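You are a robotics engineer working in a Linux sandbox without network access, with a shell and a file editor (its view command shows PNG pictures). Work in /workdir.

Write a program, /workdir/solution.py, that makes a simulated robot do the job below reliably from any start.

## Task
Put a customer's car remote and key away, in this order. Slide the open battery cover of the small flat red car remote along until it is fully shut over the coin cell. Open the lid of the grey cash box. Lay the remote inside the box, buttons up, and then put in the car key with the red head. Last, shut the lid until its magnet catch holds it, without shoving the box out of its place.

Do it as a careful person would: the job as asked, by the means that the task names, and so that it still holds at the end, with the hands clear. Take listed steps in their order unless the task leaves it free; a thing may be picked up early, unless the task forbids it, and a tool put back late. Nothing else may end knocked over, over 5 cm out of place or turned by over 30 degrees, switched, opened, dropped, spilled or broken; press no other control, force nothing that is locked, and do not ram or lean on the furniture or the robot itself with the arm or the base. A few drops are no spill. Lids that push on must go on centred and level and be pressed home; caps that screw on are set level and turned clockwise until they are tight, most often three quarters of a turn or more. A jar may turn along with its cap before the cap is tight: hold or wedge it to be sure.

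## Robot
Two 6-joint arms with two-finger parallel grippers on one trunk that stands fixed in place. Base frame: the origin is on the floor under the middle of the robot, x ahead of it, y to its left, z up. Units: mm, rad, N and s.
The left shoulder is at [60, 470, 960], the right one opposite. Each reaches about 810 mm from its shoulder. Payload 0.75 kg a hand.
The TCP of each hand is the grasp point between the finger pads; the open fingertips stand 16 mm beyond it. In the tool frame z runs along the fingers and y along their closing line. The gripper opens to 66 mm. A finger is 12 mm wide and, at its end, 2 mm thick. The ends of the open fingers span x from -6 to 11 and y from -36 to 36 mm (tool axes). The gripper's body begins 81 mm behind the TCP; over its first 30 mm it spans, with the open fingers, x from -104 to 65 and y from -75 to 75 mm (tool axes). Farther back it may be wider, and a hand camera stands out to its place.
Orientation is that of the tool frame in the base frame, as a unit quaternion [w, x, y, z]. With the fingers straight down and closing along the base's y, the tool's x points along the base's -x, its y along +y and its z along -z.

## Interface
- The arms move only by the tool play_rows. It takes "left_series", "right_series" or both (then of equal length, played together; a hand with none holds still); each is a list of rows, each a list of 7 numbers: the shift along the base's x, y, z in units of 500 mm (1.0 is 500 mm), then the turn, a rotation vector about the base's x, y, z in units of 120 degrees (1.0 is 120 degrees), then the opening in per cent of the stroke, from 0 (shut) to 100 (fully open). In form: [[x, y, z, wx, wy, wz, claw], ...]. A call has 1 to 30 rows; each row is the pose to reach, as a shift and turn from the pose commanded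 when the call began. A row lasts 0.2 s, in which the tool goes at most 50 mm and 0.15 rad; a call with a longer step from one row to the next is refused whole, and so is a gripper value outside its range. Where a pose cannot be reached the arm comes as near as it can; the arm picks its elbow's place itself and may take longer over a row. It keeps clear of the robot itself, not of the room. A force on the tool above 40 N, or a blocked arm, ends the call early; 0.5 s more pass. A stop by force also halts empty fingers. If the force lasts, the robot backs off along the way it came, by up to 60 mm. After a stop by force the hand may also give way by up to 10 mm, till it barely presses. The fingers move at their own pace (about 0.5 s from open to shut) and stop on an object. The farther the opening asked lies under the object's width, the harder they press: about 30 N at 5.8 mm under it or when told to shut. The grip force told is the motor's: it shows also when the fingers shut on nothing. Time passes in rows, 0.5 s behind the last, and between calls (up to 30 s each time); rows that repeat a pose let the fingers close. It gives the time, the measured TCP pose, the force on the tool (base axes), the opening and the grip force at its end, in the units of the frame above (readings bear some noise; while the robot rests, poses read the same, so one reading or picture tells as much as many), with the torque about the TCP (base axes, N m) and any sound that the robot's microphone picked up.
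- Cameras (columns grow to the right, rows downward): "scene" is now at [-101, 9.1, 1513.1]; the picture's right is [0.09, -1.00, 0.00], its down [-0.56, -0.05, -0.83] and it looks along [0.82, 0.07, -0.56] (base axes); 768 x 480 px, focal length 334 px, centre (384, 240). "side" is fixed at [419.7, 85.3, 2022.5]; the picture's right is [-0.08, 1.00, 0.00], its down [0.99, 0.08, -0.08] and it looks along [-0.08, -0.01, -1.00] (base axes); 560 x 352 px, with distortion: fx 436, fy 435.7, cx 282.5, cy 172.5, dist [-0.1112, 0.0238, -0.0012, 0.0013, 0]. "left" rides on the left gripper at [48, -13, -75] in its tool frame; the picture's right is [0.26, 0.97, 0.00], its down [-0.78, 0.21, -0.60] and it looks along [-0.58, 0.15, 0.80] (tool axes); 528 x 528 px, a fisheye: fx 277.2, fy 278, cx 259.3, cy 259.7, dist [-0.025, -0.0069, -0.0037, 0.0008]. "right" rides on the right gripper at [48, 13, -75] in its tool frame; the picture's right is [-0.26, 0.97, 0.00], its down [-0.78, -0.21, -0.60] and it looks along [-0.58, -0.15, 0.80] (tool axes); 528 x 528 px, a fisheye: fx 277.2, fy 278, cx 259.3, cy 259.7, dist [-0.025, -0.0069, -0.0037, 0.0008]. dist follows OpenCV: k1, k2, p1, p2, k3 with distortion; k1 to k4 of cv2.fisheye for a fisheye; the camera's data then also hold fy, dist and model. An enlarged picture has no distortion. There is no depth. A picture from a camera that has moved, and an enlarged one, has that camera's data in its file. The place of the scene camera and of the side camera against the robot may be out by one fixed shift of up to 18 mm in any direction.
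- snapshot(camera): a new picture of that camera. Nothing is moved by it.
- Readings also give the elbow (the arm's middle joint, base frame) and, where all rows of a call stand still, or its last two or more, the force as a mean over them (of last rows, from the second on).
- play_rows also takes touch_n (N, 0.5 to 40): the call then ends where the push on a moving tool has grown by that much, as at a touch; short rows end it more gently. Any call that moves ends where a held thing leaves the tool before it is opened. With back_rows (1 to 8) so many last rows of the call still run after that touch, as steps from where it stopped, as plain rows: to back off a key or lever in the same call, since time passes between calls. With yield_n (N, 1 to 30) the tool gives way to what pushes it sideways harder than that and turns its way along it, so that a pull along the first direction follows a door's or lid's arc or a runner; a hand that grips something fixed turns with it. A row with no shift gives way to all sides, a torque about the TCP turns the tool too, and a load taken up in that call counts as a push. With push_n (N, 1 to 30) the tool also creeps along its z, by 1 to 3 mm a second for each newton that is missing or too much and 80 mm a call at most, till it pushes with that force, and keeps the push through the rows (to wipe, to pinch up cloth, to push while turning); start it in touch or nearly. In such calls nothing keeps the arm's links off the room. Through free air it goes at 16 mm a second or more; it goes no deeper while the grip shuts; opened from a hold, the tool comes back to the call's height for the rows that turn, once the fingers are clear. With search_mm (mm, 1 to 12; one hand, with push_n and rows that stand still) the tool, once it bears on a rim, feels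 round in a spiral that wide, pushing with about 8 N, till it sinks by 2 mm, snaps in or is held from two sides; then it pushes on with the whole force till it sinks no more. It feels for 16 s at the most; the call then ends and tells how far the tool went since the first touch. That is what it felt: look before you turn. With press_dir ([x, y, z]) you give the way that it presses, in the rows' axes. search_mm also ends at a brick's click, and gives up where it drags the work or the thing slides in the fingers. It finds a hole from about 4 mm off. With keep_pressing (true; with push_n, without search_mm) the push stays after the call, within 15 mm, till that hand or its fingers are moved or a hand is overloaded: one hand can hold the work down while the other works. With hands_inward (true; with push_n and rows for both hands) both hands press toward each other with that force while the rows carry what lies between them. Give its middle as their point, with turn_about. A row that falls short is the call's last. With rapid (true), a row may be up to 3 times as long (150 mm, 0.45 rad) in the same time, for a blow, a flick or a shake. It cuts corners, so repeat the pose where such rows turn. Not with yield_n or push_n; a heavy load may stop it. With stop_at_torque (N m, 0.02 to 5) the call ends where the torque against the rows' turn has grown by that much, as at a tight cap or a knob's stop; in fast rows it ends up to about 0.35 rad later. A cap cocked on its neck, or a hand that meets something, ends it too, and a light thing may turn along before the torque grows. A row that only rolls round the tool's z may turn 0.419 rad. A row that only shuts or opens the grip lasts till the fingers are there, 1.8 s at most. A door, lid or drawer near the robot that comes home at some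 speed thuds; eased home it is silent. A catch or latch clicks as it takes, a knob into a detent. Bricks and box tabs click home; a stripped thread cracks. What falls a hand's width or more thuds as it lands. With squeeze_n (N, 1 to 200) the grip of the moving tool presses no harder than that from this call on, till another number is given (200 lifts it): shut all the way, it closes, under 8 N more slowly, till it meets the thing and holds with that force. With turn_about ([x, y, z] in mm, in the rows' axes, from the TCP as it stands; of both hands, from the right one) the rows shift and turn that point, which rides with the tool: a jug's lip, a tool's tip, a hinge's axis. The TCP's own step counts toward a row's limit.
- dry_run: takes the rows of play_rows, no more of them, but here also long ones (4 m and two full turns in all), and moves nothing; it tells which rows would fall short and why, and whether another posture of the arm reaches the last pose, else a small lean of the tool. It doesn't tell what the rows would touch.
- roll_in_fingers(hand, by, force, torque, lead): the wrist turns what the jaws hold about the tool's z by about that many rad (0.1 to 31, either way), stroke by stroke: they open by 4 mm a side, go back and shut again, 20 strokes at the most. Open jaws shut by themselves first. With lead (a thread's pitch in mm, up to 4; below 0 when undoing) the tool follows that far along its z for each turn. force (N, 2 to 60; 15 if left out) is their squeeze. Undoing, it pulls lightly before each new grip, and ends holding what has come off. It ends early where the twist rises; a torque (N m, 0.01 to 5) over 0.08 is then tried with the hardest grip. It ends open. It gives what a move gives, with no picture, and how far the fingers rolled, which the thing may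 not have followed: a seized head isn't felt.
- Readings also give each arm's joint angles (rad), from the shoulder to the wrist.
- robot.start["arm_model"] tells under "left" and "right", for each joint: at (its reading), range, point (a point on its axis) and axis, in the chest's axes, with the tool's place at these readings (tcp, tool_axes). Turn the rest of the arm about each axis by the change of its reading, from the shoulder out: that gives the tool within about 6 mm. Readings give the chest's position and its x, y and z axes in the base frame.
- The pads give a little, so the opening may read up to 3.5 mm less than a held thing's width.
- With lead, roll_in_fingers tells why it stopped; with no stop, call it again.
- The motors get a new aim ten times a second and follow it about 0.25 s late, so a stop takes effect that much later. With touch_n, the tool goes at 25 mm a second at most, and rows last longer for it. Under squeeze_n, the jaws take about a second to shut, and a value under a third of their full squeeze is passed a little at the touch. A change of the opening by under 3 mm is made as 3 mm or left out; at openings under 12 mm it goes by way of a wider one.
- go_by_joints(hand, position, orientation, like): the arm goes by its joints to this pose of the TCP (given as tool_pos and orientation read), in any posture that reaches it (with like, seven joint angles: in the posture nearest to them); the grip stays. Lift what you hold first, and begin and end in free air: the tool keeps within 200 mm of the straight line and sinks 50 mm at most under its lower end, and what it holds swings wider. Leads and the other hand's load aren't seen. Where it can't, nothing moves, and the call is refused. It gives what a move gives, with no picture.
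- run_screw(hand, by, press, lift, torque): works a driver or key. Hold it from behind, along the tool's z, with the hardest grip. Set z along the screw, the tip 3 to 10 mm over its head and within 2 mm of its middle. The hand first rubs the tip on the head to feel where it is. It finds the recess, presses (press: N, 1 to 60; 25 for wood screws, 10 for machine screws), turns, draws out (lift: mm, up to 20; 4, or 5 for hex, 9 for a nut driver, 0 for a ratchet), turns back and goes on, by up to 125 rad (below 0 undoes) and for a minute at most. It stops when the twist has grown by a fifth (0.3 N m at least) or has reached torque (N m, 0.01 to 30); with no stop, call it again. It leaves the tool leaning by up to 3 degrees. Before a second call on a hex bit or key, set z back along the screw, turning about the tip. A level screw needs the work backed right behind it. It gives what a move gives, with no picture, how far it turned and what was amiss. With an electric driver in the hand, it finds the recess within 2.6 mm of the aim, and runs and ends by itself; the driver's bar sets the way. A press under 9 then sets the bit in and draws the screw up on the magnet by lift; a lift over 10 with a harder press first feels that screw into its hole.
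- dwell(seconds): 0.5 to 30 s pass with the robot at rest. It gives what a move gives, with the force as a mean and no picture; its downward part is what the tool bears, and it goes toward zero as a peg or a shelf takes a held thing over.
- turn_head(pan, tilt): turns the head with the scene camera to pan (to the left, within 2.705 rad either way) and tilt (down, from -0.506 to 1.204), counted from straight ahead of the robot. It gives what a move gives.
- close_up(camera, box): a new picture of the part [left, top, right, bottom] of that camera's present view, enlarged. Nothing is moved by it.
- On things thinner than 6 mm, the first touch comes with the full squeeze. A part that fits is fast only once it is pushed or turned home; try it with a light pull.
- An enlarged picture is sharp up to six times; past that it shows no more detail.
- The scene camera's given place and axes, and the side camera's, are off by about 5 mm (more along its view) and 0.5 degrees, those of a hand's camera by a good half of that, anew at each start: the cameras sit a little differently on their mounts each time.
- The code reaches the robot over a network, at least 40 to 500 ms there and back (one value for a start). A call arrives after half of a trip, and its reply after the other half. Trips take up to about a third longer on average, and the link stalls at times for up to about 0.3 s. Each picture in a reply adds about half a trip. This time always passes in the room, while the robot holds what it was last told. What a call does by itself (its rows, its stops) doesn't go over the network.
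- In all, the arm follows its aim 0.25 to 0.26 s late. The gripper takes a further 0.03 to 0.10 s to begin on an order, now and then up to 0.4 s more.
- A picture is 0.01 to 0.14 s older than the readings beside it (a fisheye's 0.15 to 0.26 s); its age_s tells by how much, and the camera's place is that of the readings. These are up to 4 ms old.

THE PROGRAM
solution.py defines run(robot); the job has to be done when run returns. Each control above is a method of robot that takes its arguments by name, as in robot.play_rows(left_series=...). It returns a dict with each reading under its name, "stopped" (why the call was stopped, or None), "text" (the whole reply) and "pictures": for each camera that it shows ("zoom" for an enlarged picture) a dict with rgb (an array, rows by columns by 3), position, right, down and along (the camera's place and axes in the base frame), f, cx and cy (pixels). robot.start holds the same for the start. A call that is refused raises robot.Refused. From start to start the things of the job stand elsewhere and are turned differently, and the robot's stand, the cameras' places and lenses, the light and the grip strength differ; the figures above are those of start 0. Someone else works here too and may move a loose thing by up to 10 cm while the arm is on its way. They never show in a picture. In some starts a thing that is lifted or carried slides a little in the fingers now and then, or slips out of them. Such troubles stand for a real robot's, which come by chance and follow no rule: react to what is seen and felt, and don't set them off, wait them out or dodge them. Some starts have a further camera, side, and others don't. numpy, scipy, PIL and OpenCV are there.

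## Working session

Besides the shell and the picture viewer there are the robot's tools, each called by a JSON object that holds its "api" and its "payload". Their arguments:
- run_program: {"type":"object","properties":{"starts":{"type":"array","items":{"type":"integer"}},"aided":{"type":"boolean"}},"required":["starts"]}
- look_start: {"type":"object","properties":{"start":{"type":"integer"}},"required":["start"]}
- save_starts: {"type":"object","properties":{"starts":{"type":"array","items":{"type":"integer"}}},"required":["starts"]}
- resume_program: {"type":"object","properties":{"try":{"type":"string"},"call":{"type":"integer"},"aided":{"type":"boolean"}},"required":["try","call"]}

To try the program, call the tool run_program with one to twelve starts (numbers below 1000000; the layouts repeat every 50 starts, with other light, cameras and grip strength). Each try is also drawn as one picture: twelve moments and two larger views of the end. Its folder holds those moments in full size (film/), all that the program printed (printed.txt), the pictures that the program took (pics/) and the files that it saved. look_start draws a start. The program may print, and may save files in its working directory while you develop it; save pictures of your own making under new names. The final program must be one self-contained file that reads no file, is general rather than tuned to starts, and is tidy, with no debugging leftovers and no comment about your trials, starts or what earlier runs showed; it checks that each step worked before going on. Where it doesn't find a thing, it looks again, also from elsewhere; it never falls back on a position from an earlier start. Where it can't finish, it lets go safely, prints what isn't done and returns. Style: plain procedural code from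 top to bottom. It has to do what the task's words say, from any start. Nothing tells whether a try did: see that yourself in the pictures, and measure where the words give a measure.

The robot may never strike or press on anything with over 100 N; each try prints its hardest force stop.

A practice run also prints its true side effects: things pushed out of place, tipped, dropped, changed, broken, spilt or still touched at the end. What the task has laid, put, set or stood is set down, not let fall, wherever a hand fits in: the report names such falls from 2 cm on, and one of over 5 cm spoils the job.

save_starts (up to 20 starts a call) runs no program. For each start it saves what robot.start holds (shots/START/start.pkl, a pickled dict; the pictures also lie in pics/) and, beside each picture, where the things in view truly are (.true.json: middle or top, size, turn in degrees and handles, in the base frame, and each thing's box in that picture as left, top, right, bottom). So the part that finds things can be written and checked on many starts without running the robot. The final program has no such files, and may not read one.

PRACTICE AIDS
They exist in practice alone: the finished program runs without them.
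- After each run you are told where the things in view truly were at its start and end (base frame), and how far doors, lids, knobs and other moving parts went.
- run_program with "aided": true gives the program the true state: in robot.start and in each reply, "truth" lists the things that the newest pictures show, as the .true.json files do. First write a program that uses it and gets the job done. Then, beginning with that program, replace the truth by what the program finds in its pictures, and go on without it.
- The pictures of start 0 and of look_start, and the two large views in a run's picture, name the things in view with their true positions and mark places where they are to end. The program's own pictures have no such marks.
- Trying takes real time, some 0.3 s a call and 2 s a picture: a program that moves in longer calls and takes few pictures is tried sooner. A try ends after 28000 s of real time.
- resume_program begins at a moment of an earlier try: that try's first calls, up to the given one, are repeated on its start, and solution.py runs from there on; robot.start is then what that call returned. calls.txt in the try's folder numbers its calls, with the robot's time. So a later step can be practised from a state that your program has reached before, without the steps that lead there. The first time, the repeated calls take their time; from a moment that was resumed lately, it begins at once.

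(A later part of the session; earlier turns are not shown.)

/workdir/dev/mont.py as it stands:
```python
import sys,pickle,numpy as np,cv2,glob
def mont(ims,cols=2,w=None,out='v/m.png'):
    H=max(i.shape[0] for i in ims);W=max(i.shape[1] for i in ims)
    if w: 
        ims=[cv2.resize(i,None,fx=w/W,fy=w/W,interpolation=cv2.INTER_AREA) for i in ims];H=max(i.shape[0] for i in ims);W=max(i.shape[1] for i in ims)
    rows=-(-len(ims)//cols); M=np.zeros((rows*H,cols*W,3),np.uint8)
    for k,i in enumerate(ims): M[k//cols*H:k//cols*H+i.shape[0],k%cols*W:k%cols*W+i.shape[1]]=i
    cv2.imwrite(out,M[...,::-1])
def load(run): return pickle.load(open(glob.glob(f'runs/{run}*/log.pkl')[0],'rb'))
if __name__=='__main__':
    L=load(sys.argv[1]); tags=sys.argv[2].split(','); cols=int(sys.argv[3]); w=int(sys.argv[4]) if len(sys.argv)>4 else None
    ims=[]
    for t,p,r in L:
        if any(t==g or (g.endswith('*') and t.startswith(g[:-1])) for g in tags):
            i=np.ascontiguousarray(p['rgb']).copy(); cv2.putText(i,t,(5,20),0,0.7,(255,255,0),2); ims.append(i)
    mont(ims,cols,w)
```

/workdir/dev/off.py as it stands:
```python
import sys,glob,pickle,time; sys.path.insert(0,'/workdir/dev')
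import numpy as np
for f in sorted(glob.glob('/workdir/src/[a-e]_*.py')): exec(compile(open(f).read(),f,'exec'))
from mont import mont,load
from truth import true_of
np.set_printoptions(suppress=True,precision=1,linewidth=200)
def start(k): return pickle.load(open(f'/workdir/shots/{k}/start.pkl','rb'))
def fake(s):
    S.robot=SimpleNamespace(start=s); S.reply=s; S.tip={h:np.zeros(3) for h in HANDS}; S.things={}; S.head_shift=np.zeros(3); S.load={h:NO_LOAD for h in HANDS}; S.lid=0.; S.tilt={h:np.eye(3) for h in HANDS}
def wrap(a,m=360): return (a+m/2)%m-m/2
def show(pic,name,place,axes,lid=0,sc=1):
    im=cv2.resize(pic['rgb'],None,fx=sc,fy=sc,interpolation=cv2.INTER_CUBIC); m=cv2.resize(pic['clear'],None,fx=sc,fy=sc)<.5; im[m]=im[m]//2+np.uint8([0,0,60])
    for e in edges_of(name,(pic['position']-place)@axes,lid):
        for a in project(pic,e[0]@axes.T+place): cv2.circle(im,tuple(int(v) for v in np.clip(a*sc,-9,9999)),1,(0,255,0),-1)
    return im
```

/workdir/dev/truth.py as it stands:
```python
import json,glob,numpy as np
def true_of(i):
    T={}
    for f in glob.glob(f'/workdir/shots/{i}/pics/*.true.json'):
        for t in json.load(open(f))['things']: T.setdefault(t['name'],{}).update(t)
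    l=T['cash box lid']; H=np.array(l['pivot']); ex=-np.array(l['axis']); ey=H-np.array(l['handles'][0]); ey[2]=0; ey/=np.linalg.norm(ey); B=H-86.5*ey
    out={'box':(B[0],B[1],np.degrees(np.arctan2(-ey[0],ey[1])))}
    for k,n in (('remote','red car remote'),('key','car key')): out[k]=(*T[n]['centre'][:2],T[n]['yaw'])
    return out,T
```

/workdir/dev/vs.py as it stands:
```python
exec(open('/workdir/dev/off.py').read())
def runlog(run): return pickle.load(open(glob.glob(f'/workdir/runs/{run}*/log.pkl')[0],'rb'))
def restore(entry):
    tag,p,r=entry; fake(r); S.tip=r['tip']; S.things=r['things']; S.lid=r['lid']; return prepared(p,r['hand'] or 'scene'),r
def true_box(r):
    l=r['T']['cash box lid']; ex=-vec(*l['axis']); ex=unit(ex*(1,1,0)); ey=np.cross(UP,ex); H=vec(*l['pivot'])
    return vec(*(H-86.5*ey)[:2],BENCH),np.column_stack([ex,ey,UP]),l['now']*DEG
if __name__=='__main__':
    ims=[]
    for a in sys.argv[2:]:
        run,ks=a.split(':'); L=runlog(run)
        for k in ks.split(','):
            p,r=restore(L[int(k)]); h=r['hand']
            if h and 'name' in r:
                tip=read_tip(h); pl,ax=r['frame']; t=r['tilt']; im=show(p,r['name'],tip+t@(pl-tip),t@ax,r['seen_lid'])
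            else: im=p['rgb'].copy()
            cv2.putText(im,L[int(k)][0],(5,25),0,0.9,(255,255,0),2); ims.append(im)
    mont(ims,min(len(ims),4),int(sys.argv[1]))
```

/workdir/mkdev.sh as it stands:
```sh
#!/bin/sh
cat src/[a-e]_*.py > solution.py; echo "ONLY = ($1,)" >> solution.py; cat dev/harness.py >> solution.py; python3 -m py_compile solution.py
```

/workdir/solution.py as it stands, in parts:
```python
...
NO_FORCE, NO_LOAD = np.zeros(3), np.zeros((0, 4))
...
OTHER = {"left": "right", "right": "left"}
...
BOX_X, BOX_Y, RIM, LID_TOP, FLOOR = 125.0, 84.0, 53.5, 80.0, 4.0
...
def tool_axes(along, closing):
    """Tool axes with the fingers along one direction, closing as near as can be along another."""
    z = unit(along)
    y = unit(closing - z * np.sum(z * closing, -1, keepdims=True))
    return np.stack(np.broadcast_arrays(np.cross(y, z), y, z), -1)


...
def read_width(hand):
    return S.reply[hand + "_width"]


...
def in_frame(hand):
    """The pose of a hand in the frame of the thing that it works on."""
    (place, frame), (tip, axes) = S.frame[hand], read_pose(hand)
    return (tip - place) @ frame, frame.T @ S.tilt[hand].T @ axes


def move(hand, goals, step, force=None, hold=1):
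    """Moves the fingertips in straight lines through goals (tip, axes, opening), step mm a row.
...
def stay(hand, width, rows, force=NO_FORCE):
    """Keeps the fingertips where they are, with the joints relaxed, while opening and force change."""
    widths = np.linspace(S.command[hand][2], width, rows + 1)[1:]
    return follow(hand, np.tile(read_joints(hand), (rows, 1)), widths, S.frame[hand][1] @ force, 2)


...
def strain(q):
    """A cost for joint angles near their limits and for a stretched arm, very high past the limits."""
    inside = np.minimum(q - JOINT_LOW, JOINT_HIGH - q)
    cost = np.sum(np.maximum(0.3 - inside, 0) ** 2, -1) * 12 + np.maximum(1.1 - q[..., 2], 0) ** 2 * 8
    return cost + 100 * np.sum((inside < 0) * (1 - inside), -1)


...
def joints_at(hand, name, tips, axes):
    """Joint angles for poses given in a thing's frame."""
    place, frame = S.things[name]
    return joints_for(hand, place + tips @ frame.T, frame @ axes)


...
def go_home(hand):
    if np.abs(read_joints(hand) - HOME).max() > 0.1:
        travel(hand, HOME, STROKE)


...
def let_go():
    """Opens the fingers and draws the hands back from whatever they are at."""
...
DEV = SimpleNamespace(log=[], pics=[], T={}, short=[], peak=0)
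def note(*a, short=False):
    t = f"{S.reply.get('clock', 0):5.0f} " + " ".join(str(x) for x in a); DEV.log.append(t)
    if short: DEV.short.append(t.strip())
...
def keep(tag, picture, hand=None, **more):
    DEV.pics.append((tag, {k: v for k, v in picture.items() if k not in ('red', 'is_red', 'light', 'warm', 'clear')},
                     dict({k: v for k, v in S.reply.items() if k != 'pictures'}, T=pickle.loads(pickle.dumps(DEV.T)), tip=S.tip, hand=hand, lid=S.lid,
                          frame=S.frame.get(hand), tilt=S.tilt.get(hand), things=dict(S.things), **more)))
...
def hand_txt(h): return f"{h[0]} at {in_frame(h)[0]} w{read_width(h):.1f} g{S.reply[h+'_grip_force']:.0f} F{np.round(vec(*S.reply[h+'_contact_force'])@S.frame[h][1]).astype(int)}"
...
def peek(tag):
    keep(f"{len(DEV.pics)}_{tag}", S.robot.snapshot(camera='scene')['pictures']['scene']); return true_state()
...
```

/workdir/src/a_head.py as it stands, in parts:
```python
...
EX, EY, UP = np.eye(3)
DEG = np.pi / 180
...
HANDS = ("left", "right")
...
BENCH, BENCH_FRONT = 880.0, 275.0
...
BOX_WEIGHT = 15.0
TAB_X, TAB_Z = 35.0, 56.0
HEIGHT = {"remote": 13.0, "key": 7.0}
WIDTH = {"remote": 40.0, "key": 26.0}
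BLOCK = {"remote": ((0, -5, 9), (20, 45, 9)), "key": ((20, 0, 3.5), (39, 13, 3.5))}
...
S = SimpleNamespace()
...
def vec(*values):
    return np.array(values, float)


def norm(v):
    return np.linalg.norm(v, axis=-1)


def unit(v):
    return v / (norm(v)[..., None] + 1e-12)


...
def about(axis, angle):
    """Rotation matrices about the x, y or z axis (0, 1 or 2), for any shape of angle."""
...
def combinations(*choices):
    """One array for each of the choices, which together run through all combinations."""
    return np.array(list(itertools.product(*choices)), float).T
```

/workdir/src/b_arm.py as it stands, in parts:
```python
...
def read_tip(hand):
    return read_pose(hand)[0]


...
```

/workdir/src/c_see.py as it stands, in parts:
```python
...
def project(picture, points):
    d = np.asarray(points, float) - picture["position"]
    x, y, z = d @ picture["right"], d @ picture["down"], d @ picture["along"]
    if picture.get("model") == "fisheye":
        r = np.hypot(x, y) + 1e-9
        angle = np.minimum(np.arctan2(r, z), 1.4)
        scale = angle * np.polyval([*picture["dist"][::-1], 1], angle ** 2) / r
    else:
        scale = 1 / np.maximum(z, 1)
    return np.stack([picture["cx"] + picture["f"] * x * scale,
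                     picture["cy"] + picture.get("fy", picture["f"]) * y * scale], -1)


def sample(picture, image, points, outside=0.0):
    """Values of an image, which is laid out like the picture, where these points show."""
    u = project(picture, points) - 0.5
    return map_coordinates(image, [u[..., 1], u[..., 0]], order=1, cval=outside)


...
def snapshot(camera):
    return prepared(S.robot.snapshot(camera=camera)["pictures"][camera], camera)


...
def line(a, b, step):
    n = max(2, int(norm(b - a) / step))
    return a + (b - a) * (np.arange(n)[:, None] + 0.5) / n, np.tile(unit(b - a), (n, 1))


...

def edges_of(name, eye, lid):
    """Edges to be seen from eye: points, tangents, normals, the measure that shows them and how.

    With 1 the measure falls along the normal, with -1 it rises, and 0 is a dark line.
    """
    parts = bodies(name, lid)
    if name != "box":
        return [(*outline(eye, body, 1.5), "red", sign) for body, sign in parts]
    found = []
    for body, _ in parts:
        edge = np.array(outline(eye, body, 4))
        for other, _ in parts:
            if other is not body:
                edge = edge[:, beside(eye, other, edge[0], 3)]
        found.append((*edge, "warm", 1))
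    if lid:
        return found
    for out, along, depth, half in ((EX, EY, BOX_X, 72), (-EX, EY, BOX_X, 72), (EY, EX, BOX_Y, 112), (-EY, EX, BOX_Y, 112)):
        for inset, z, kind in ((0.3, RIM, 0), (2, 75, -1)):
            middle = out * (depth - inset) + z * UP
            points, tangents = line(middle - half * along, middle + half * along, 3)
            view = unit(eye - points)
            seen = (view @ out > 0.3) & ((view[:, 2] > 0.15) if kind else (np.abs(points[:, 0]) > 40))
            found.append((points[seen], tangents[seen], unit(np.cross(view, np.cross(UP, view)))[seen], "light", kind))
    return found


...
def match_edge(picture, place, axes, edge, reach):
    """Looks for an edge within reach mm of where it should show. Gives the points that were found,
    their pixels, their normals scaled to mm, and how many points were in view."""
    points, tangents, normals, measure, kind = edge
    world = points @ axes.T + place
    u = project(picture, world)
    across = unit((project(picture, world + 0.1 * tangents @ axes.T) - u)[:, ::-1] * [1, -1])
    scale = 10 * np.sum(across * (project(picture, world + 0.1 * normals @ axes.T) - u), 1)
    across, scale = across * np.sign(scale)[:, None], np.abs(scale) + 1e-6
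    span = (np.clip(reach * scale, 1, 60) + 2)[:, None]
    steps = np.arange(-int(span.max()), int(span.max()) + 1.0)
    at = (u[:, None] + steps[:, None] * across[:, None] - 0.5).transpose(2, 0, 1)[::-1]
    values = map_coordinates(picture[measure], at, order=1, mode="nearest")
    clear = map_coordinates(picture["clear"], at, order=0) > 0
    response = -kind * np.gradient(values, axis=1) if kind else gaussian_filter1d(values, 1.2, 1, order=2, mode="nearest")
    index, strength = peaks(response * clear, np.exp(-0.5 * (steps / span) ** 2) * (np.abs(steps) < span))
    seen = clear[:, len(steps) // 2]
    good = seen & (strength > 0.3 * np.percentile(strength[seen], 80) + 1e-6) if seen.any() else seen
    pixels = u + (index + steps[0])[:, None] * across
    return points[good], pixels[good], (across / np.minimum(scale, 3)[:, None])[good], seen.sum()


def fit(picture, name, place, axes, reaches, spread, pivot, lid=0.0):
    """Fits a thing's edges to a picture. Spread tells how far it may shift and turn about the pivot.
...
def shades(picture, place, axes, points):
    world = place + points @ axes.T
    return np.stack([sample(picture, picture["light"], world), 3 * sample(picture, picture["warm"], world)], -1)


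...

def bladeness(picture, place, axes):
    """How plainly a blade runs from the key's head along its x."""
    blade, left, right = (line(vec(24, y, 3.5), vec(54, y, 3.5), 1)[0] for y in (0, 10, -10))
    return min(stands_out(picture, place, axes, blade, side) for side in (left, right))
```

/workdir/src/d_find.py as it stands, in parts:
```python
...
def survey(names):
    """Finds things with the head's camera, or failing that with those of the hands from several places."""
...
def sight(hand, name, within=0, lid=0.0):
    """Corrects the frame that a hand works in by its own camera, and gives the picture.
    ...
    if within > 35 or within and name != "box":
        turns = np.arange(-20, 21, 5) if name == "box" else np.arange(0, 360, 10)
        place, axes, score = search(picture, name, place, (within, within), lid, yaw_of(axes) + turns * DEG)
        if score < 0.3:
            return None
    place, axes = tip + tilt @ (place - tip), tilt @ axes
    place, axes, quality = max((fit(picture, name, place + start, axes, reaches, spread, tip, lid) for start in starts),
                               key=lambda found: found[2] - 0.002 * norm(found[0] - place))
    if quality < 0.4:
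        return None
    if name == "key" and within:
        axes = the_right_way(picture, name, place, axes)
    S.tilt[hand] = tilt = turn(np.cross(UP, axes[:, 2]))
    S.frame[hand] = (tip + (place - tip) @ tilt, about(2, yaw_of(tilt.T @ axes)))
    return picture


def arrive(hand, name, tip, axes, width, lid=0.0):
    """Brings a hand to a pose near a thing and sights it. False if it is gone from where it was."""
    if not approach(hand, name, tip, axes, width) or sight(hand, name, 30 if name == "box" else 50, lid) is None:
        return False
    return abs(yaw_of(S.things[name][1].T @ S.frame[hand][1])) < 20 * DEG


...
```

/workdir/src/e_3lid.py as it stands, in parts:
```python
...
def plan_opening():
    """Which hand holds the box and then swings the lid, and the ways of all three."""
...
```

```bash
cd /workdir; cat dev/t11.py; cat > dev/t12.py <<'E'
exec(open('/workdir/dev/off.py').read())
S.chance=np.random.default_rng(0); S.attempt=0
for i in map(int,sys.argv[1:]):
    s=start(i); fake(s); S.tip={h:vec(3,0,17.5) for h in HANDS}
    t,T=true_of(i)
    S.things={'box':(vec(*t['box'][:2],BENCH),about(2,t['box'][2]*DEG))}
    c,hand,hold,tab,way=plan_opening()
    lean=np.arcsin(np.clip(hold.axes[:,2]@np.cross(UP,hold.out),-1,1))/DEG
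    print(i,np.round(t['box']).astype(int),f"{c:.0f}",hand[0],'hold',hold.point[:2].round(),f"lean {lean:.0f} c{hold.cost:.1f}",'tab',tab.x,f"yaw {np.degrees(np.arctan2(-tab.axes[0,2],tab.axes[1,2])):.0f} pitch {np.degrees(np.arcsin(-tab.axes[2,2])):.0f} c{tab.cost:.1f} el {tab.q[2,2]:.2f}",flush=True)
E
export OMP_NUM_THREADS=1; (python3 dev/t12.py $(seq 0 24) > /tmp/a.txt &  python3 dev/t12.py $(seq 25 49) > /tmp/b.txt; wait); cat /tmp/a.txt /tmp/b.txt
```

```text
exec(open('/workdir/dev/off.py').read())
def layout(i):
    s=start(i); fake(s)
    t,T=true_of(i); S.tip={h:vec(3,0,17) for h in HANDS}; S.attempt=0; S.chance=np.random.default_rng(0); S.lid=0.; S.things={}
    S.box_place=None; S.view=prepared(s['pictures']['scene'],'scene')
    for n in t:
        c=vec(*t[n][:2],BENCH); A=about(2,t[n][2]*DEG); S.things[n]=(c-(n=='key')*20.5*A[:,0],A)
    return t
def lidtxt():
    c,h,hold,tab,way=plan_opening(); z=tab.axes[:,2]; hz=hold.axes[:,2]
    return c,f" | hold {h[0]} {hold.point[0]:4.0f} {hold.point[1]:3.0f} l{np.degrees(np.arcsin(hz@np.cross(UP,hold.out))):3.0f} {hold.cost:3.0f} tab {tab.x:3.0f} y{np.degrees(np.arctan2(-z[0],z[1])):3.0f} p{-np.degrees(np.arcsin(z[2])):2.0f} {tab.cost:3.0f} sw {way[0]:2.0f} {c-hold.cost-tab.cost:3.0f}"
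def settle(n,onward):
    o=''
    for _ in range(4):
        d=plan_detour(n,onward)
        if not d: break
        a,p=d; o+=f" {a.__name__}{p.hand[0].upper()}({p.place[0]:.0f},{p.place[1]:.0f}{',lid' if p.place[2]>900 else ''})"; S.things[n]=(p.place,p.turn)
    return o
def one(i):
    t=layout(i); t0=time.time(); S.box_place=S.things['box'][0]
    f=lambda *poses: way_costs("remote", pinches(), *poses, 0.0).min((0, 2))
    o=f"{i:2d}"+settle('remote',f)+f" cov {f(*present_pose('remote'))[0]:.0f} |"
    for _ in range(2):
        for n in ('remote','key'): x=settle(n,stowing_cost(n)); o+=(' '+n[0]+x)*bool(x)
        pl=best_place_to_open(); d=pl-S.things['box'][0]
        if norm(d)<1: break
        o+=f" box{d[:2].round()}"; S.things['box']=(pl,S.things['box'][1])
    c,x=lidtxt()
    if c>6: o+=x
    S.lid=LID_STOP
    for n in ('remote','key'):
        o+=' |'+settle(n,stowing_cost(n)); places,turns,cost=poses_in_box(n)
        d=cheapest(grips(n), cost + way_costs(n, grips(n), *present_pose(n), LID_STOP), places, turns); o+=f" {d.hand[0]} {d.cost:.0f}"
        S.things[n]=(d.place,d.turn)
    return o+f" {time.time()-t0:.0f}s"
if __name__=='__main__':
    from multiprocessing import Pool
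    for o in Pool(2).map(one,[int(a) for a in sys.argv[1:]] or range(50)): print(o)
0 [503 108   5] 1 l hold [-130.  -35.] lean 10 c0.9 tab -23.0 yaw -10 pitch 12 c0.4 el 1.17
1 [438 -17 -10] 2 l hold [-130.  -35.] lean 10 c1.8 tab -23.0 yaw -0 pitch 12 c0.3 el 1.91
2 [ 421   -7 -143] 1 r hold [130. -35.] lean 0 c0.6 tab 23.0 yaw -20 pitch 12 c0.4 el 2.02
3 [444  85 -61] 1 l hold [-130.  -35.] lean 0 c0.8 tab -23.0 yaw -0 pitch 12 c0.3 el 1.47
4 [413  16 -20] 1 l hold [-130.  -35.] lean 0 c0.7 tab -23.0 yaw -0 pitch 12 c0.3 el 2.03
5 [422  30 139] 15 r hold [-130.  -36.] lean 38 c8.1 tab -23.0 yaw 30 pitch 12 c0.5 el 1.09
6 [520  80 -90] 2 l hold [-130.  -60.] lean 0 c0.6 tab -23.0 yaw 30 pitch 12 c0.5 el 1.11
7 [ 443   34 -101] 1 r hold [130. -60.] lean 0 c0.6 tab 23.0 yaw -0 pitch 12 c0.3 el 1.63
8 [523  52  -4] 2 l hold [-130.  -35.] lean 10 c1.7 tab -23.0 yaw -0 pitch 12 c0.3 el 1.29
9 [520  30 -90] 3 l hold [-130.  -60.] lean -10 c0.9 tab -23.0 yaw 20 pitch 12 c0.4 el 1.23
10 [434 -71  73] 8 l hold [130. -36.] lean -29 c5.6 tab -23.0 yaw -60 pitch 12 c2.1 el 1.09
11 [468   7   5] 3 l hold [-130.  -35.] lean 19 c2.4 tab -23.0 yaw -0 pitch 12 c0.3 el 1.48
12 [520  80 -90] 2 l hold [-130.  -60.] lean 0 c0.6 tab -23.0 yaw 30 pitch 12 c0.5 el 1.11
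13 [437  75 156] 171 r hold [130. -36.] lean -48 c10.5 tab 23.0 yaw -0 pitch 12 c0.3 el 1.23
14 [460  93  -6] 1 l hold [-130.  -35.] lean 0 c0.6 tab -23.0 yaw -0 pitch 12 c0.3 el 1.51
15 [ 496   30 -171] 3 r hold [130. -35.] lean -19 c2.9 tab 23.0 yaw -0 pitch 12 c0.3 el 1.71
16 [456 100 -19] 1 l hold [-130.  -60.] lean 0 c0.6 tab -23.0 yaw -0 pitch 12 c0.3 el 1.63
17 [461  89 -22] 1 l hold [-130.  -60.] lean 0 c0.6 tab -23.0 yaw -0 pitch 12 c0.3 el 1.68
18 [488 125 101] 16 r hold [-130.  -36.] lean 38 c10.1 tab 23.0 yaw 70 pitch 12 c5.2 el 0.88
19 [453  33  92] 204 r hold [-130.  -35.] lean 19 c3.9 tab 23.0 yaw 70 pitch 20 c199.6 el 0.36
20 [412  34 -45] 2 l hold [-130.  -60.] lean 0 c0.9 tab -23.0 yaw -0 pitch 12 c0.3 el 1.94
21 [520  80 -90] 2 l hold [-130.  -60.] lean 0 c0.6 tab -23.0 yaw 30 pitch 12 c0.5 el 1.11
22 [ 420  159 -131] 7 r hold [130. -35.] lean -19 c6.8 tab 23.0 yaw 20 pitch 12 c0.4 el 2.40
23 [470  91  83] 323 l hold [130. -35.] lean -10 c3.0 tab -23.0 yaw -40 pitch 28 c319.8 el 0.03
24 [ 520 -120  -90] 3 r hold [130. -60.] lean 0 c0.6 tab 23.0 yaw -40 pitch 12 c0.9 el 1.01
25 [ 408   67 -171] 3 r hold [130. -35.] lean -19 c2.7 tab 23.0 yaw -0 pitch 12 c0.3 el 2.08
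26 [ 428   27 -105] 1 r hold [130. -35.] lean 0 c0.6 tab 23.0 yaw -0 pitch 12 c0.3 el 1.72
27 [483  63  77] 324 l hold [130. -35.] lean -19 c3.9 tab -23.0 yaw -50 pitch 28 c319.8 el 0.03
28 [415  80  -8] 1 l hold [-130.  -35.] lean 0 c0.6 tab -23.0 yaw -0 pitch 12 c0.3 el 1.73
29 [487  36  95] 326 l hold [130. -35.] lean -10 c3.1 tab -23.0 yaw -60 pitch 28 c322.5 el 0.03
30 [ 505   28 -168] 3 r hold [130. -35.] lean -19 c2.8 tab 23.0 yaw -0 pitch 12 c0.3 el 1.72
31 [476  97  88] 323 l hold [130. -35.] lean -10 c2.8 tab -23.0 yaw -50 pitch 28 c320.1 el 0.03
32 [ 436   27 -133] 2 r hold [130. -60.] lean 0 c1.1 tab 23.0 yaw 10 pitch 12 c0.4 el 2.06
33 [471  70 -99] 2 r hold [130. -60.] lean 10 c1.1 tab 23.0 yaw -0 pitch 12 c0.3 el 1.71
34 [456 -13   3] 3 l hold [-130.  -35.] lean 19 c2.7 tab -23.0 yaw -0 pitch 12 c0.3 el 1.61
35 [520 -20 -90] 3 r hold [130. -60.] lean 10 c0.9 tab 23.0 yaw -10 pitch 12 c0.4 el 1.11
36 [ 403   46 -162] 2 r hold [130. -35.] lean -10 c1.5 tab 23.0 yaw -0 pitch 12 c0.3 el 2.19
37 [483 -17 -95] 1 r hold [130. -60.] lean 0 c0.6 tab 23.0 yaw -0 pitch 12 c0.3 el 1.17
38 [ 445  -31 -167] 1 r hold [130. -35.] lean -10 c0.9 tab 23.0 yaw -0 pitch 12 c0.3 el 1.82
39 [443  27 172] 4 r hold [130. -36.] lean -29 c3.7 tab 23.0 yaw -0 pitch 12 c0.3 el 1.58
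40 [520  80 -90] 2 l hold [-130.  -60.] lean 0 c0.6 tab -23.0 yaw 30 pitch 12 c0.5 el 1.11
41 [465 -18 173] 3 r hold [130. -35.] lean -19 c2.2 tab 23.0 yaw -0 pitch 12 c0.3 el 1.40
42 [ 492   52 -117] 3 r hold [130. -35.] lean 0 c2.3 tab 23.0 yaw -0 pitch 12 c0.3 el 1.92
43 [430  -8 -48] 2 l hold [-130.  -60.] lean -10 c1.2 tab -23.0 yaw -0 pitch 12 c0.3 el 2.03
44 [463 -37 -11] 3 l hold [-130.  -35.] lean 19 c2.3 tab -23.0 yaw -0 pitch 12 c0.3 el 1.88
45 [520  80 -90] 2 l hold [-130.  -60.] lean 0 c0.6 tab -23.0 yaw 30 pitch 12 c0.5 el 1.11
46 [ 455  -86 -169] 1 r hold [130. -35.] lean 0 c0.6 tab 23.0 yaw -0 pitch 12 c0.3 el 1.61
47 [515  21 -93] 3 r hold [130. -60.] lean 10 c1.1 tab 23.0 yaw -0 pitch 12 c0.3 el 1.25
48 [ 482   37 -108] 1 r hold [130. -60.] lean 0 c0.9 tab 23.0 yaw -0 pitch 12 c0.3 el 1.75
49 [494 168  88] 324 l hold [130. -35.] lean -10 c2.7 tab -23.0 yaw -50 pitch 28 c321.1 el 0.03
```

```bash
cd /workdir; grep -h "sight#" runs/031_start*/log.txt | cut -c1-30 | tr '\n' ' '; python3 dev/vs.py 500 031_start36:8,9 031_start4:7,8
```

```text
    7 sight#1 box ok q0.80 d [    16 sight#2 box ok q0.91 d [    32 sight#4 box ok q0.97 d [    34 sight#5 box ok q0.82 d [    54 sight#7 box ok q0.93 d [    57 sight#8 box ok q0.87 d [     6 sight#1 box ok q0.63 d [    14 sight#2 box ok q0.66 d [    31 sight#4 box ok q0.69 d [    33 sight#5 box ok q0.57 d [    49 sight#7 box ok q0.78 d [    50 sight#8 box ok q0.89 d [     6 sight#1 box ok q0.83 d [    15 sight#2 box ok q0.89 d [    32 sight#4 box ok q0.85 d [    35 sight#5 box ok q0.67 d [    51 sight#7 box ok q0.53 d [    53 sight#8 box ok q0.80 d [     6 sight#1 box ok q0.86 d [    15 sight#2 box ok q0.88 d [    35 sight#4 box ok q0.71 d [    37 sight#5 box ok q0.94 d [    47 sight#6 box ok q0.93 d [    64 sight#8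 box ok q0.64 d [    66 sight#9 box ok q0.78 d [     6 sight#1 box ok q0.71 d [    14 sight#2 box ok q0.88 d [    27 sight#4 box ok q0.72 d [    30 sight#5 box ok q0.71 d [    48 sight#7 box ok q0.94 d [    50 sight#8 box ok q0.82 d [ 
```

View /workdir/v/m.png

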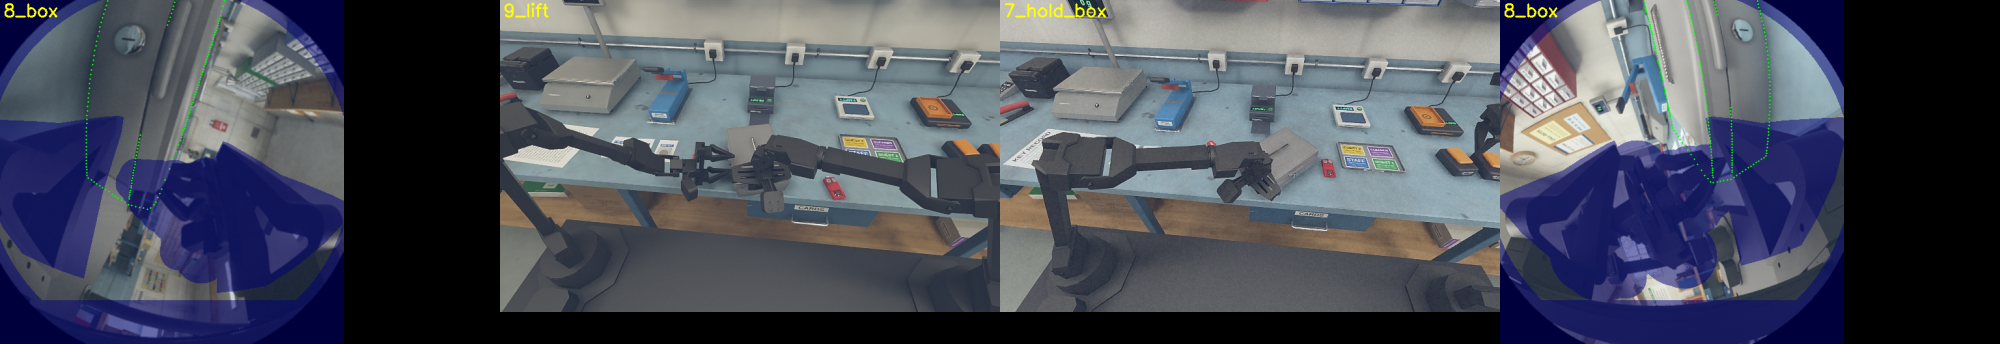

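```bash
cd /workdir; sed -i "s#runs/{run}\*/log.pkl#runs/{run}/log.pkl#" dev/vs.py; cat > dev/t13.py <<'E'
__name__='x'; exec(open('/workdir/dev/vs.py').read())
ims=[]
for run,k in (('031_start4',7),('031_start4',8),('031_start26',8),('031_start36',7)):
    p,r=restore(runlog(run)[k]); h=r['hand']; tip=read_tip(h); pl,ax=r['frame']; t=r['tilt']; P,A=tip+t@(pl-tip),t@ax
    x,z=np.meshgrid(np.arange(-70,70,.16),np.arange(90,-10,-.16)); pts=np.stack([x,0*x-84,z],-1)@A.T+P
    im=np.stack([sample(p,p['rgb'][...,c].astype(float),pts) for c in range(3)],-1).clip(0,255).astype(np.uint8)
    for zz in range(0,90,10): cv2.line(im,(0,int((90-zz)/.16)),(20,int((90-zz)/.16)),(255,255,0),1); cv2.putText(im,str(zz),(22,int((90-zz)/.16)+4),0,.5,(255,255,0),1)
    for xx in range(-60,70,10): cv2.line(im,(int((xx+70)/.16),600),(int((xx+70)/.16),625),(255,255,0),1+(xx==0))
    print(run,k,(p['position']-P)@A); ims.append(im)
mont(ims,2,800)
E
python3 dev/t13.py
```

```text
031_start4 7 [   3.3 -199.9  125.9]
031_start4 8 [  23.2 -203.6   83.2]
031_start26 8 [  65.4 -191.   108.7]
031_start36 7 [ -20.5 -196.   133. ]
```

View /workdir/v/m.png

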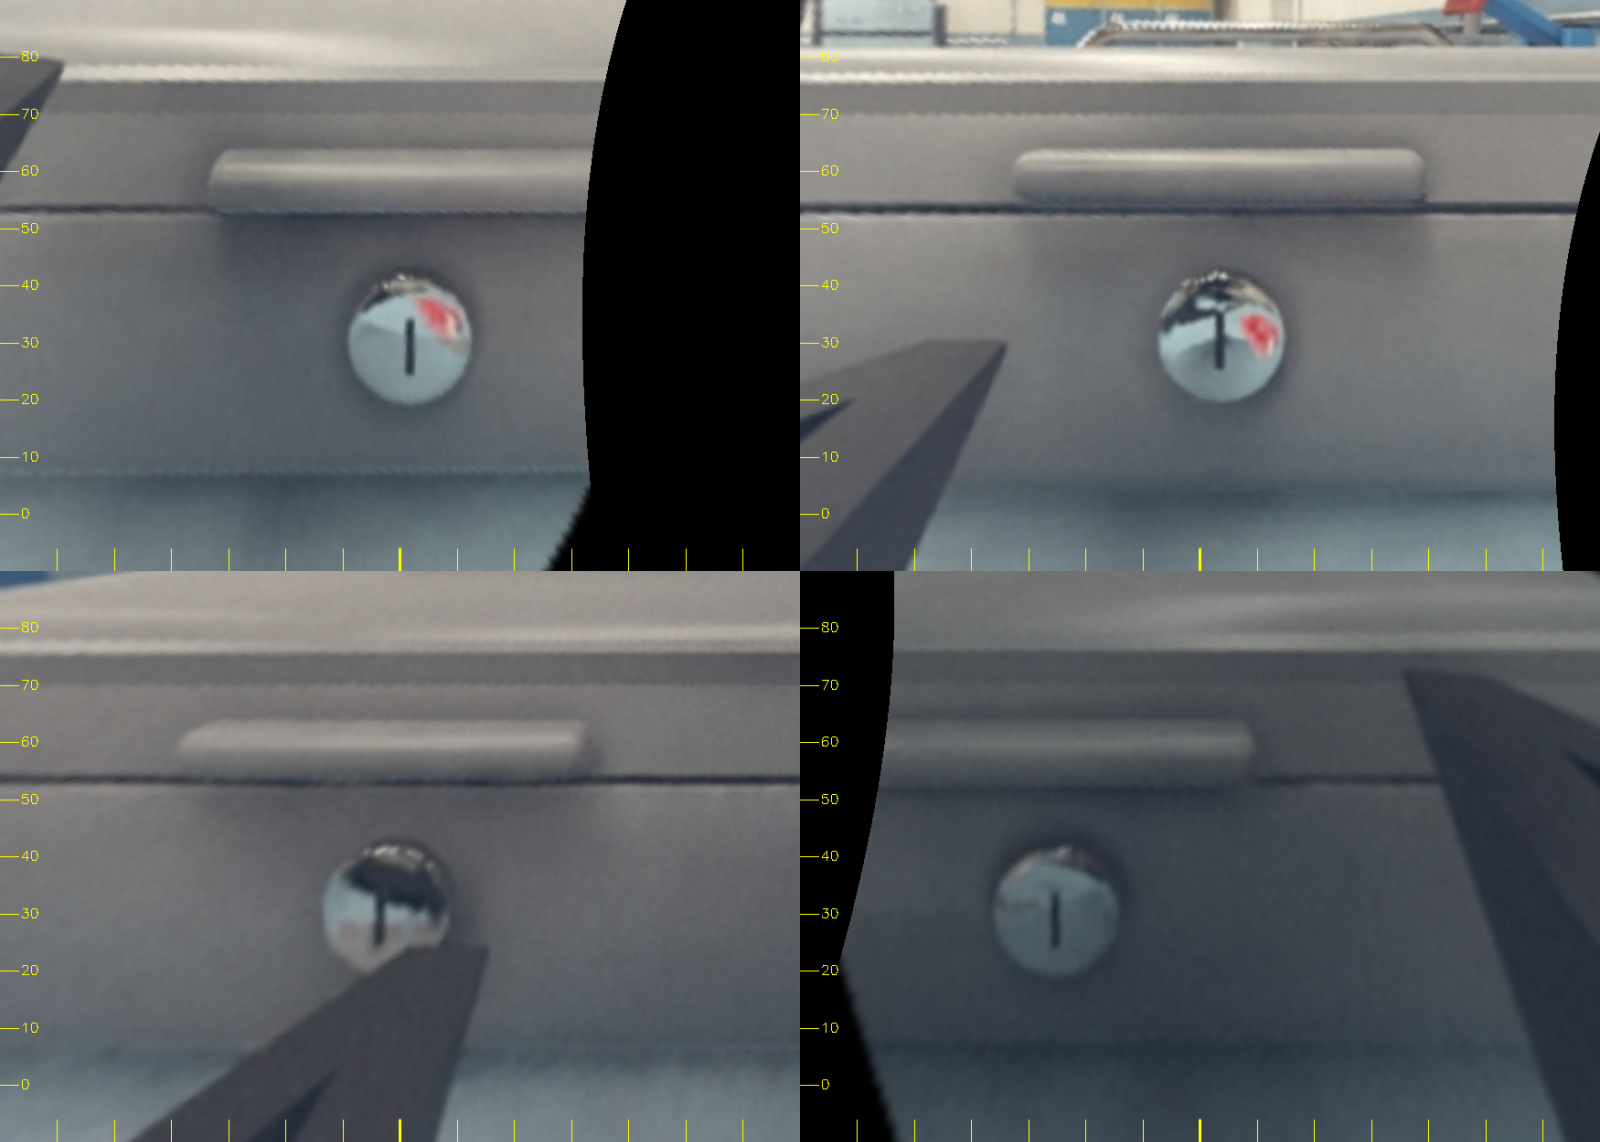

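```bash
cd /workdir; python3 - <<'E'
import re
def sub(f,a,b):
    s=open(f).read(); assert s.count(a)==1,(f,a,s.count(a)); open(f,'w').write(s.replace(a,b))
sub('src/a_head.py',"TAB_X, TAB_Z = 35.0, 56.0\n","TAB_X, TAB_Z = 35.0, 56.0\nLOCK, LOCK_RADIUS = np.array([0.0, -86, 31.5]), 10.8\n")
sub('src/c_see.py','''def edges_of(name, eye, lid):
    """Edges to be seen from eye: points, tangents, normals, the measure that shows them and how.

    With 1 the measure falls along the normal, with -1 it rises, and 0 is a dark line.
    """''','''def facing_lock(eye):
    return norm(eye - LOCK) < 260 and unit(eye - LOCK)[1] < -0.3


def edges_of(name, eye, lid):
    """Edges to be seen from eye: points, tangents, normals, the measure that shows them and how.

    With 1 the measure falls along the normal, with -1 it rises, with 2 it does either, and 0 is a dark line.
    """''')
sub('src/c_see.py','''    if lid:
        return found
    for out''','''    if lid:
        return found
    if facing_lock(eye):
        out = about(1, np.arange(-30, 211, 10) * DEG)[..., 0]
        found += [(LOCK + LOCK_RADIUS * out, np.cross(EY, out), out, measure, 2) for measure in ("light", "warm")]
    for out''')
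sub('src/c_see.py','''    response = -kind * np.gradient(values, axis=1) if kind else gaussian_filter1d(values, 1.2, 1, order=2, mode="nearest")
''','''    slope = np.gradient(values, axis=1)
    response = {1: -slope, -1: slope, 2: np.abs(slope), 0: gaussian_filter1d(values, 1.2, 1, order=2, mode="nearest")}[kind]
''')
sub('src/c_see.py','''def bladeness(''','''def lock_offset(picture, place, axes):
    """How far along the front wall the round lock shows from where it should. None if it isn't seen."""
    x, z = combinations(np.arange(-45, 46), np.arange(-6, 7))
    out = about(1, np.arange(0, 360, 15) * DEG)[..., 0]
    inner, outer = (LOCK + np.column_stack([x, 0 * x, z])[:, None] + (LOCK_RADIUS + more) * out for more in (-2, 2))
    clear = np.minimum(*(sample(picture, picture["clear"], place + ring @ axes.T) for ring in (inner, outer))) > 0.9
    contrast = np.minimum(norm(shades(picture, place, axes, inner) - shades(picture, place, axes, outer)), 0.2)
    score = np.sum(contrast * clear, 1) / (clear.sum(1) + 3)
    return x[np.argmax(score)] if score.max() > 0.11 else None


def bladeness(''')
E
cat > dev/t13.py <<'E'
__name__='x'; exec(open('/workdir/dev/vs.py').read())
import os
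for f in sorted(glob.glob('/workdir/runs/03[0-4]*/log.pkl')):
  run=f.split('/')[-2]
  for k,e in enumerate(runlog(run)):
    r=e[2]
    if r.get('name')!='box' or r['seen_lid']: continue
    p,r=restore(e); h=r['hand']; tip=read_tip(h); pl,ax=r['frame']; t=r['tilt']; P,A=tip+t@(pl-tip),t@ax
    eye=(p['position']-P)@A
    if not facing_lock(eye): continue
    x, z = combinations(np.arange(-45, 46), np.arange(-6, 7)); out = about(1, np.arange(0, 360, 15) * DEG)[..., 0]
    inner, outer = (LOCK + np.column_stack([x, 0 * x, z])[:, None] + (LOCK_RADIUS + more) * out for more in (-2, 2))
    clear = np.minimum(*(sample(p, p["clear"], P + ring @ A.T) for ring in (inner, outer))) > 0.9
    contrast = np.minimum(norm(shades(p, P, A, inner) - shades(p, P, A, outer)), 0.2)
    score = np.sum(contrast * clear, 1) / (clear.sum(1) + 3); b=np.argmax(score)
    d=lock_offset(p,P,A); o=''
    if d is not None:
        P2,A2,q=fit(p,'box',P+d*A[:,0],A,(4,3,2,2),vec(5, 5, 3, 0.025, 0.025, 0.04),tip); o=((tip-P2)@A2-(tip-P)@A,round(q,2))
    print(run,k,eye.round(),x[b],z[b],f"{score[b]:.2f} other {score[np.abs(x-x[b])>8].max():.2f} clear {clear[b].mean():.2f}",*o)
E
python3 dev/t13.py
```

```text
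030_start9 4 [ -60. -186.  173.] -2.0 0.0 0.18 other 0.09 clear 1.00 [ 0.8 -0.5  0.6] 0.83
030_start9 5 [ -59. -181.  127.] -2.0 0.0 0.18 other 0.11 clear 1.00 [ 1.5 -1.2  0.8] 0.83
030_start9 9 [  66. -201.  176.] -1.0 0.0 0.18 other 0.11 clear 1.00 [-0.3 -0.1  0.1] 0.78
030_start9 10 [  62. -179.  118.] 1.0 -1.0 0.18 other 0.12 clear 1.00 [-1.  -0.5  0.2] 0.8
030_start9 25 [  83. -190.  184.] 0.0 0.0 0.17 other 0.10 clear 1.00 [-0.3 -0.2  0.2] 0.84
030_start9 26 [  70. -173.  136.] 1.0 0.0 0.18 other 0.10 clear 1.00 [-1.3 -1.2  0.9] 0.81
030_start9 30 [-123. -191.  136.] -1.0 0.0 0.17 other 0.13 clear 0.71 [ 0.6 -0.7  0.5] 0.87
030_start9 31 [-117. -183.   91.] -2.0 2.0 0.13 other 0.09 clear 0.25 [-0.  -0.2  0.1] 0.79
030_start9 35 [  44. -185.  193.] 1.0 0.0 0.17 other 0.08 clear 1.00 [-0.9 -0.5  0.8] 0.79
030_start9 36 [  33. -168.  134.] -1.0 0.0 0.18 other 0.12 clear 1.00 [ 0.4 -0.1  0.1] 0.8
031_start26 7 [  71. -197.  148.] 0.0 -1.0 0.16 other 0.10 clear 0.50 [ 1.4  0.1 -0. ] 0.94
031_start26 8 [  65. -191.  109.] -2.0 -1.0 0.16 other 0.13 clear 0.58 [ 1.5  0.7 -0.3] 0.81
031_start36 7 [ -20. -196.  133.] -25.0 0.0 0.18 other 0.09 clear 1.00 [25.6 -0.2  0.1] 0.81
031_start36 8 [ -21. -199.   85.] -26.0 0.0 0.18 other 0.09 clear 1.00 [26.2  0.1  0.1] 0.93
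031_start4 7 [   3. -200.  126.] 1.0 0.0 0.18 other 0.10 clear 1.00 [-2.  -0.3  0.3] 0.59
031_start4 8 [  23. -204.   83.] 4.0 -1.0 0.18 other 0.09 clear 1.00 [-4.7  0.5 -0.2] 0.7
031_start43 8 [   9. -214.  129.] 27.0 1.0 0.18 other 0.08 clear 1.00 [-26.6  -4.    2.1] 0.77
031_start43 9 [  22. -212.   83.] 31.0 0.0 0.18 other 0.11 clear 1.00 [-28.8  -0.5   0.2] 0.87
031_start7 7 [  98. -238.  145.] 37.0 -6.0 0.03 other 0.03 clear 0.54
031_start7 8 [  59. -199.   96.] -4.0 -1.0 0.17 other 0.12 clear 0.88 [ 3.7 -0.3  0.1] 0.78
033_start1 6 [-141. -225.  129.] 1.0 0.0 0.18 other 0.09 clear 1.00 [-1.   0.7 -0.3] 0.87
033_start1 7 [-132. -207.  102.] -2.0 0.0 0.18 other 0.09 clear 1.00 [ 0.2 -0.4  0.2] 0.79
034_start28 6 [-120. -223.  128.] 6.0 2.0 0.18 other 0.10 clear 1.00 [-7.9 -1.6  0.9] 0.87
034_start28 7 [-119. -211.  102.] 9.0 1.0 0.18 other 0.09 clear 1.00 [-14.6   0.6   0.2] 0.73
```

```bash
cd /workdir; cat > dev/sub.py <<'E'
def sub(f,a,b):
    f='/workdir/'+f; s=open(f).read(); assert s.count(a)==1,(f,a,s.count(a)); open(f,'w').write(s.replace(a,b))
E
python3 - <<'E'
exec(open('dev/sub.py').read())
sub('src/c_see.py',"if score.max() > 0.11 else","if score.max() > 0.135 else")
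sub('src/d_find.py','''    if quality < 0.4:
        return None
    if name == "key" and within:''','''    if quality < 0.4:
        return None
    if name == "box" and not lid and facing_lock((picture["position"] - place) @ axes):
        offset = lock_offset(picture, place, axes)
        if offset is not None:
            place, axes, _ = fit(picture, name, place + offset * axes[:, 0], axes, (4, 3, 2, 2), spread, tip)
    if name == "key" and within:''')
E
cat > dev/x4.py <<'E'

def x4():
    survey(("box", "remote", "key"))
    _, hand, hold, tab, way = plan_opening(); B = OTHER[hand]; ax = tab.axes
    def pose(back, z, w): return vec(0, -BOX_Y - back, z), ax, w
    if not arrive(B, "box", *pose(32, 100, 60)): return True
    move(B, [pose(22, 60, 60)], 12); sight(B, "box")
    for z in (49, 50):
        move(B, [pose(14, z, 0)], 6, hold=3); sight(B, "box")
        move(B, [pose(8, z, 0), pose(-2, z, 0)], 3, 2 * EY); keep('in', snapshot(B))
        o = [str(in_frame(B)[0])]
        for w in (12, 20, 30, 45):
            move(B, [pose(-2, z + max(w - 14, 0) / 2, w)], 3, 2 * EY, hold=4); peek('lift'); keep('open', snapshot(B))
            l = DEV.T['cash box lid']
            o.append(f"{in_frame(B)[0]} w{read_width(B):.0f} g{S.reply[B + '_grip_force']:.0f} {-S.reply[B + '_contact_force'][2]:.0f}N/{l['now']:.1f}/{l['centre'][2] - 956:.0f}")
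        note(*o, short=True)
        move(B, [pose(-2, z, 8)], 3, NO_FORCE, hold=3)
        move(B, [pose(20, z, 8)], 5, NO_FORCE)
    let_go()
    return True
STEPS = [('x', x4)]
E
sh mkdev.sh 0; cat dev/x4.py >> solution.py
```

```text
(no output)
```

{"api": "run_program", "payload": {"starts": [4], "aided": true}}

```text
start 4: the program ran to its end; ended at 91 s after 58 calls; force stops 1, the hardest at 40 N; side effects: none; picture: runs/035_start4/film.png
truly, at the start (base frame, mm): red car remote battery cover middle [399.0, -168.0, 894.0], slid to 24.0 (shut 0.0, open 24.0); cash box lid middle [412.0, 14.0, 956.0], turned to -0.0 degrees (shut 0.0, open 105.0); red car remote middle [398.0, -169.0, 886.0], turned 153.0 degrees; cash box top [413.0, 16.0, 884.0], turned -20.0 degrees; car key middle [501.0, 225.0, 883.0], turned 71.0 degrees; blister pack middle [450.0, 469.0, 884.0], turned -87.0 degrees; blister pack middle [451.0, 559.0, 884.0], turned -91.0 degrees; blister pack middle [451.0, 379.0, 884.0], turned -88.0 degrees; access card middle [497.0, -422.0, 883.0], turned -91.0 degrees; access card middle [497.0, -318.0, 883.0], turned -91.0 degrees; card tray middle [530.0, -370.0, 886.0], turned -90.0 degrees; access card middle [563.0, -422.0, 883.0], turned -89.0 degrees; battery pack middle [520.0, -670.0, 906.0], turned -82.0 degrees; coin cell middle [388.0, -189.0, 890.0], turned 153.0 degrees; access card middle [563.0, -318.0, 883.0], turned -90.0 degrees; red car remote lock button middle [418.0, -152.0, 896.0], slid to -0.0 (shut 0.0, open 2.0)
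truly, at the end (base frame, mm): red car remote battery cover middle [399.0, -168.0, 894.0], slid to 24.0 (shut 0.0, open 24.0); cash box lid middle [419.0, 31.0, 956.0], turned to -0.0 degrees (shut 0.0, open 105.0); red car remote middle [398.0, -169.0, 886.0], turned 153.0 degrees; cash box top [420.0, 33.0, 884.0], turned -20.0 degrees; car key middle [501.0, 225.0, 883.0], turned 71.0 degrees; blister pack middle [450.0, 469.0, 884.0], turned -87.0 degrees; blister pack middle [451.0, 559.0, 884.0], turned -91.0 degrees; blister pack middle [451.0, 379.0, 884.0], turned -88.0 degrees; access card middle [497.0, -422.0, 883.0], turned -91.0 degrees; access card middle [497.0, -318.0, 883.0], turned -91.0 degrees; card tray middle [530.0, -370.0, 886.0], turned -90.0 degrees; access card middle [563.0, -422.0, 883.0], turned -89.0 degrees; battery pack middle [520.0, -670.0, 906.0], turned -82.0 degrees; coin cell middle [388.0, -189.0, 890.0], turned 153.0 degrees; access card middle [563.0, -318.0, 883.0], turned -90.0 degrees; red car remote lock button middle [418.0, -152.0, 896.0], slid to -0.0 (shut 0.0, open 2.0)
truly, parts that move: red car remote battery cover slides from 0 (shut) to 24 (open) mm: 24 at the start, 24 to 24 on the way, 24 at the end; cash box lid turns from 0 (shut) to 105 (open) degrees: -0 at the start, -0 to -0 on the way, -0 at the end; red car remote lock button slides from 0 (shut) to 2 (open) mm: -0 at the start, -0 to -0 on the way, -0 at the end; red car remote unlock button slides from 0 (shut) to 2 (open) mm: -0 at the start, -0 to -0 on the way, -0 at the end; electronics bench cards drawer slides from 0 (shut) to 330 (open) mm: 0 at the start, 0 to 0 on the way, 0 at the end; label printer print button slides from 0 (shut) to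 2 (open) mm: -0 at the start, -0 to -0 on the way, -0 at the end
38 STOP stopped in row 10 (right hand): the force on the tool passed its limit at 40 N (the readin; 52 [  4.3 -87.8  65.8] [  6.5 -81.3  65.5] w12 g0 -24N/-0.0/0 [  6.  -80.3  65. ] w21 g0 -18N/-0.0/0 [  4.2 -79.8  63.4] w30 g0 -3N/-0.0/0 [  1.1 -81.3  61.5] w45 g0 9N/-0.0/0; 73 [  7.3 -81.1  63. ] [  5.4 -79.6  64.8] w12 g0 -18N/-0.0/0 [  5.3 -79.8  63.2] w21 g0 -12N/-0.0/0 [  2.3 -81.2  61.4] w30 g0 4N/-0.0/0 [  2.  -82.4  59. ] w45 g0 9N/-0.0/0
```

```bash
cd /workdir; cat > dev/x4.py <<'E'

def x4():
    survey(("box", "remote", "key"))
    _, hand, hold, tab, way = plan_opening(); B = OTHER[hand]
    flip = np.sign(tab.axes[2, 1]); ax = about(0, -24 * DEG) @ tool_axes(EY, flip * UP); off = 30 * flip * ax[:, 1]
    def pose(back, z, x=0): return vec(x, -BOX_Y - back, z) + off, ax, 60
    if not arrive(B, "box", *pose(32, 100)): return True
    for x in (0, 25, 0):
        move(B, [pose(22, 50, x)], 12); sight(B, "box")
        move(B, [pose(10, 50, x), pose(-2, 49, x)], 3, 2 * EY)
        o = [str(in_frame(B)[0] - off)]
        for z in (44, 38, 32):
            move(B, [pose(-2, z, x)], 2, 2 * EY - 2 * UP); keep('down', snapshot(B))
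            o.append(f"{in_frame(B)[0] - off} {S.reply[B + '_contact_force'][2]:.0f}N")
        note(*o, short=True)
        move(B, [pose(20, 45, x)], 5, NO_FORCE)
    # the handle
    let_go(); go_home(B); survey(("box",))
    ax = tool_axes(-UP, EY); c = [(strain(joints_at(h, 'box', vec(-20, 0, 84), ax @ about(2, f) @ about(1, l))) + l * l, h, ax @ about(2, f) @ about(1, l)) for h in HANDS for f in (0, np.pi) for l in (-.5, -.25, 0, .25, .5)]
    _, h, ax = min(c, key=lambda t: t[0])
    arrive(h, 'box', vec(-20, 0, 170), ax, 66); move(h, [(vec(-20, 0, 120), ax, 40)], 10); sight(h, 'box')
    move(h, [(vec(-20, 0, 80), ax, 40)], 3, -2 * UP); stay(h, 40, 1); stay(h, 0, 6); keep('h', snapshot(h)); note('handle', hand_txt(h), short=True)
    stay(h, 40, 4); let_go()
    return True
STEPS = [('x', x4)]
E
sh mkdev.sh 0; cat dev/x4.py >> solution.py
```

```text
(no output)
```

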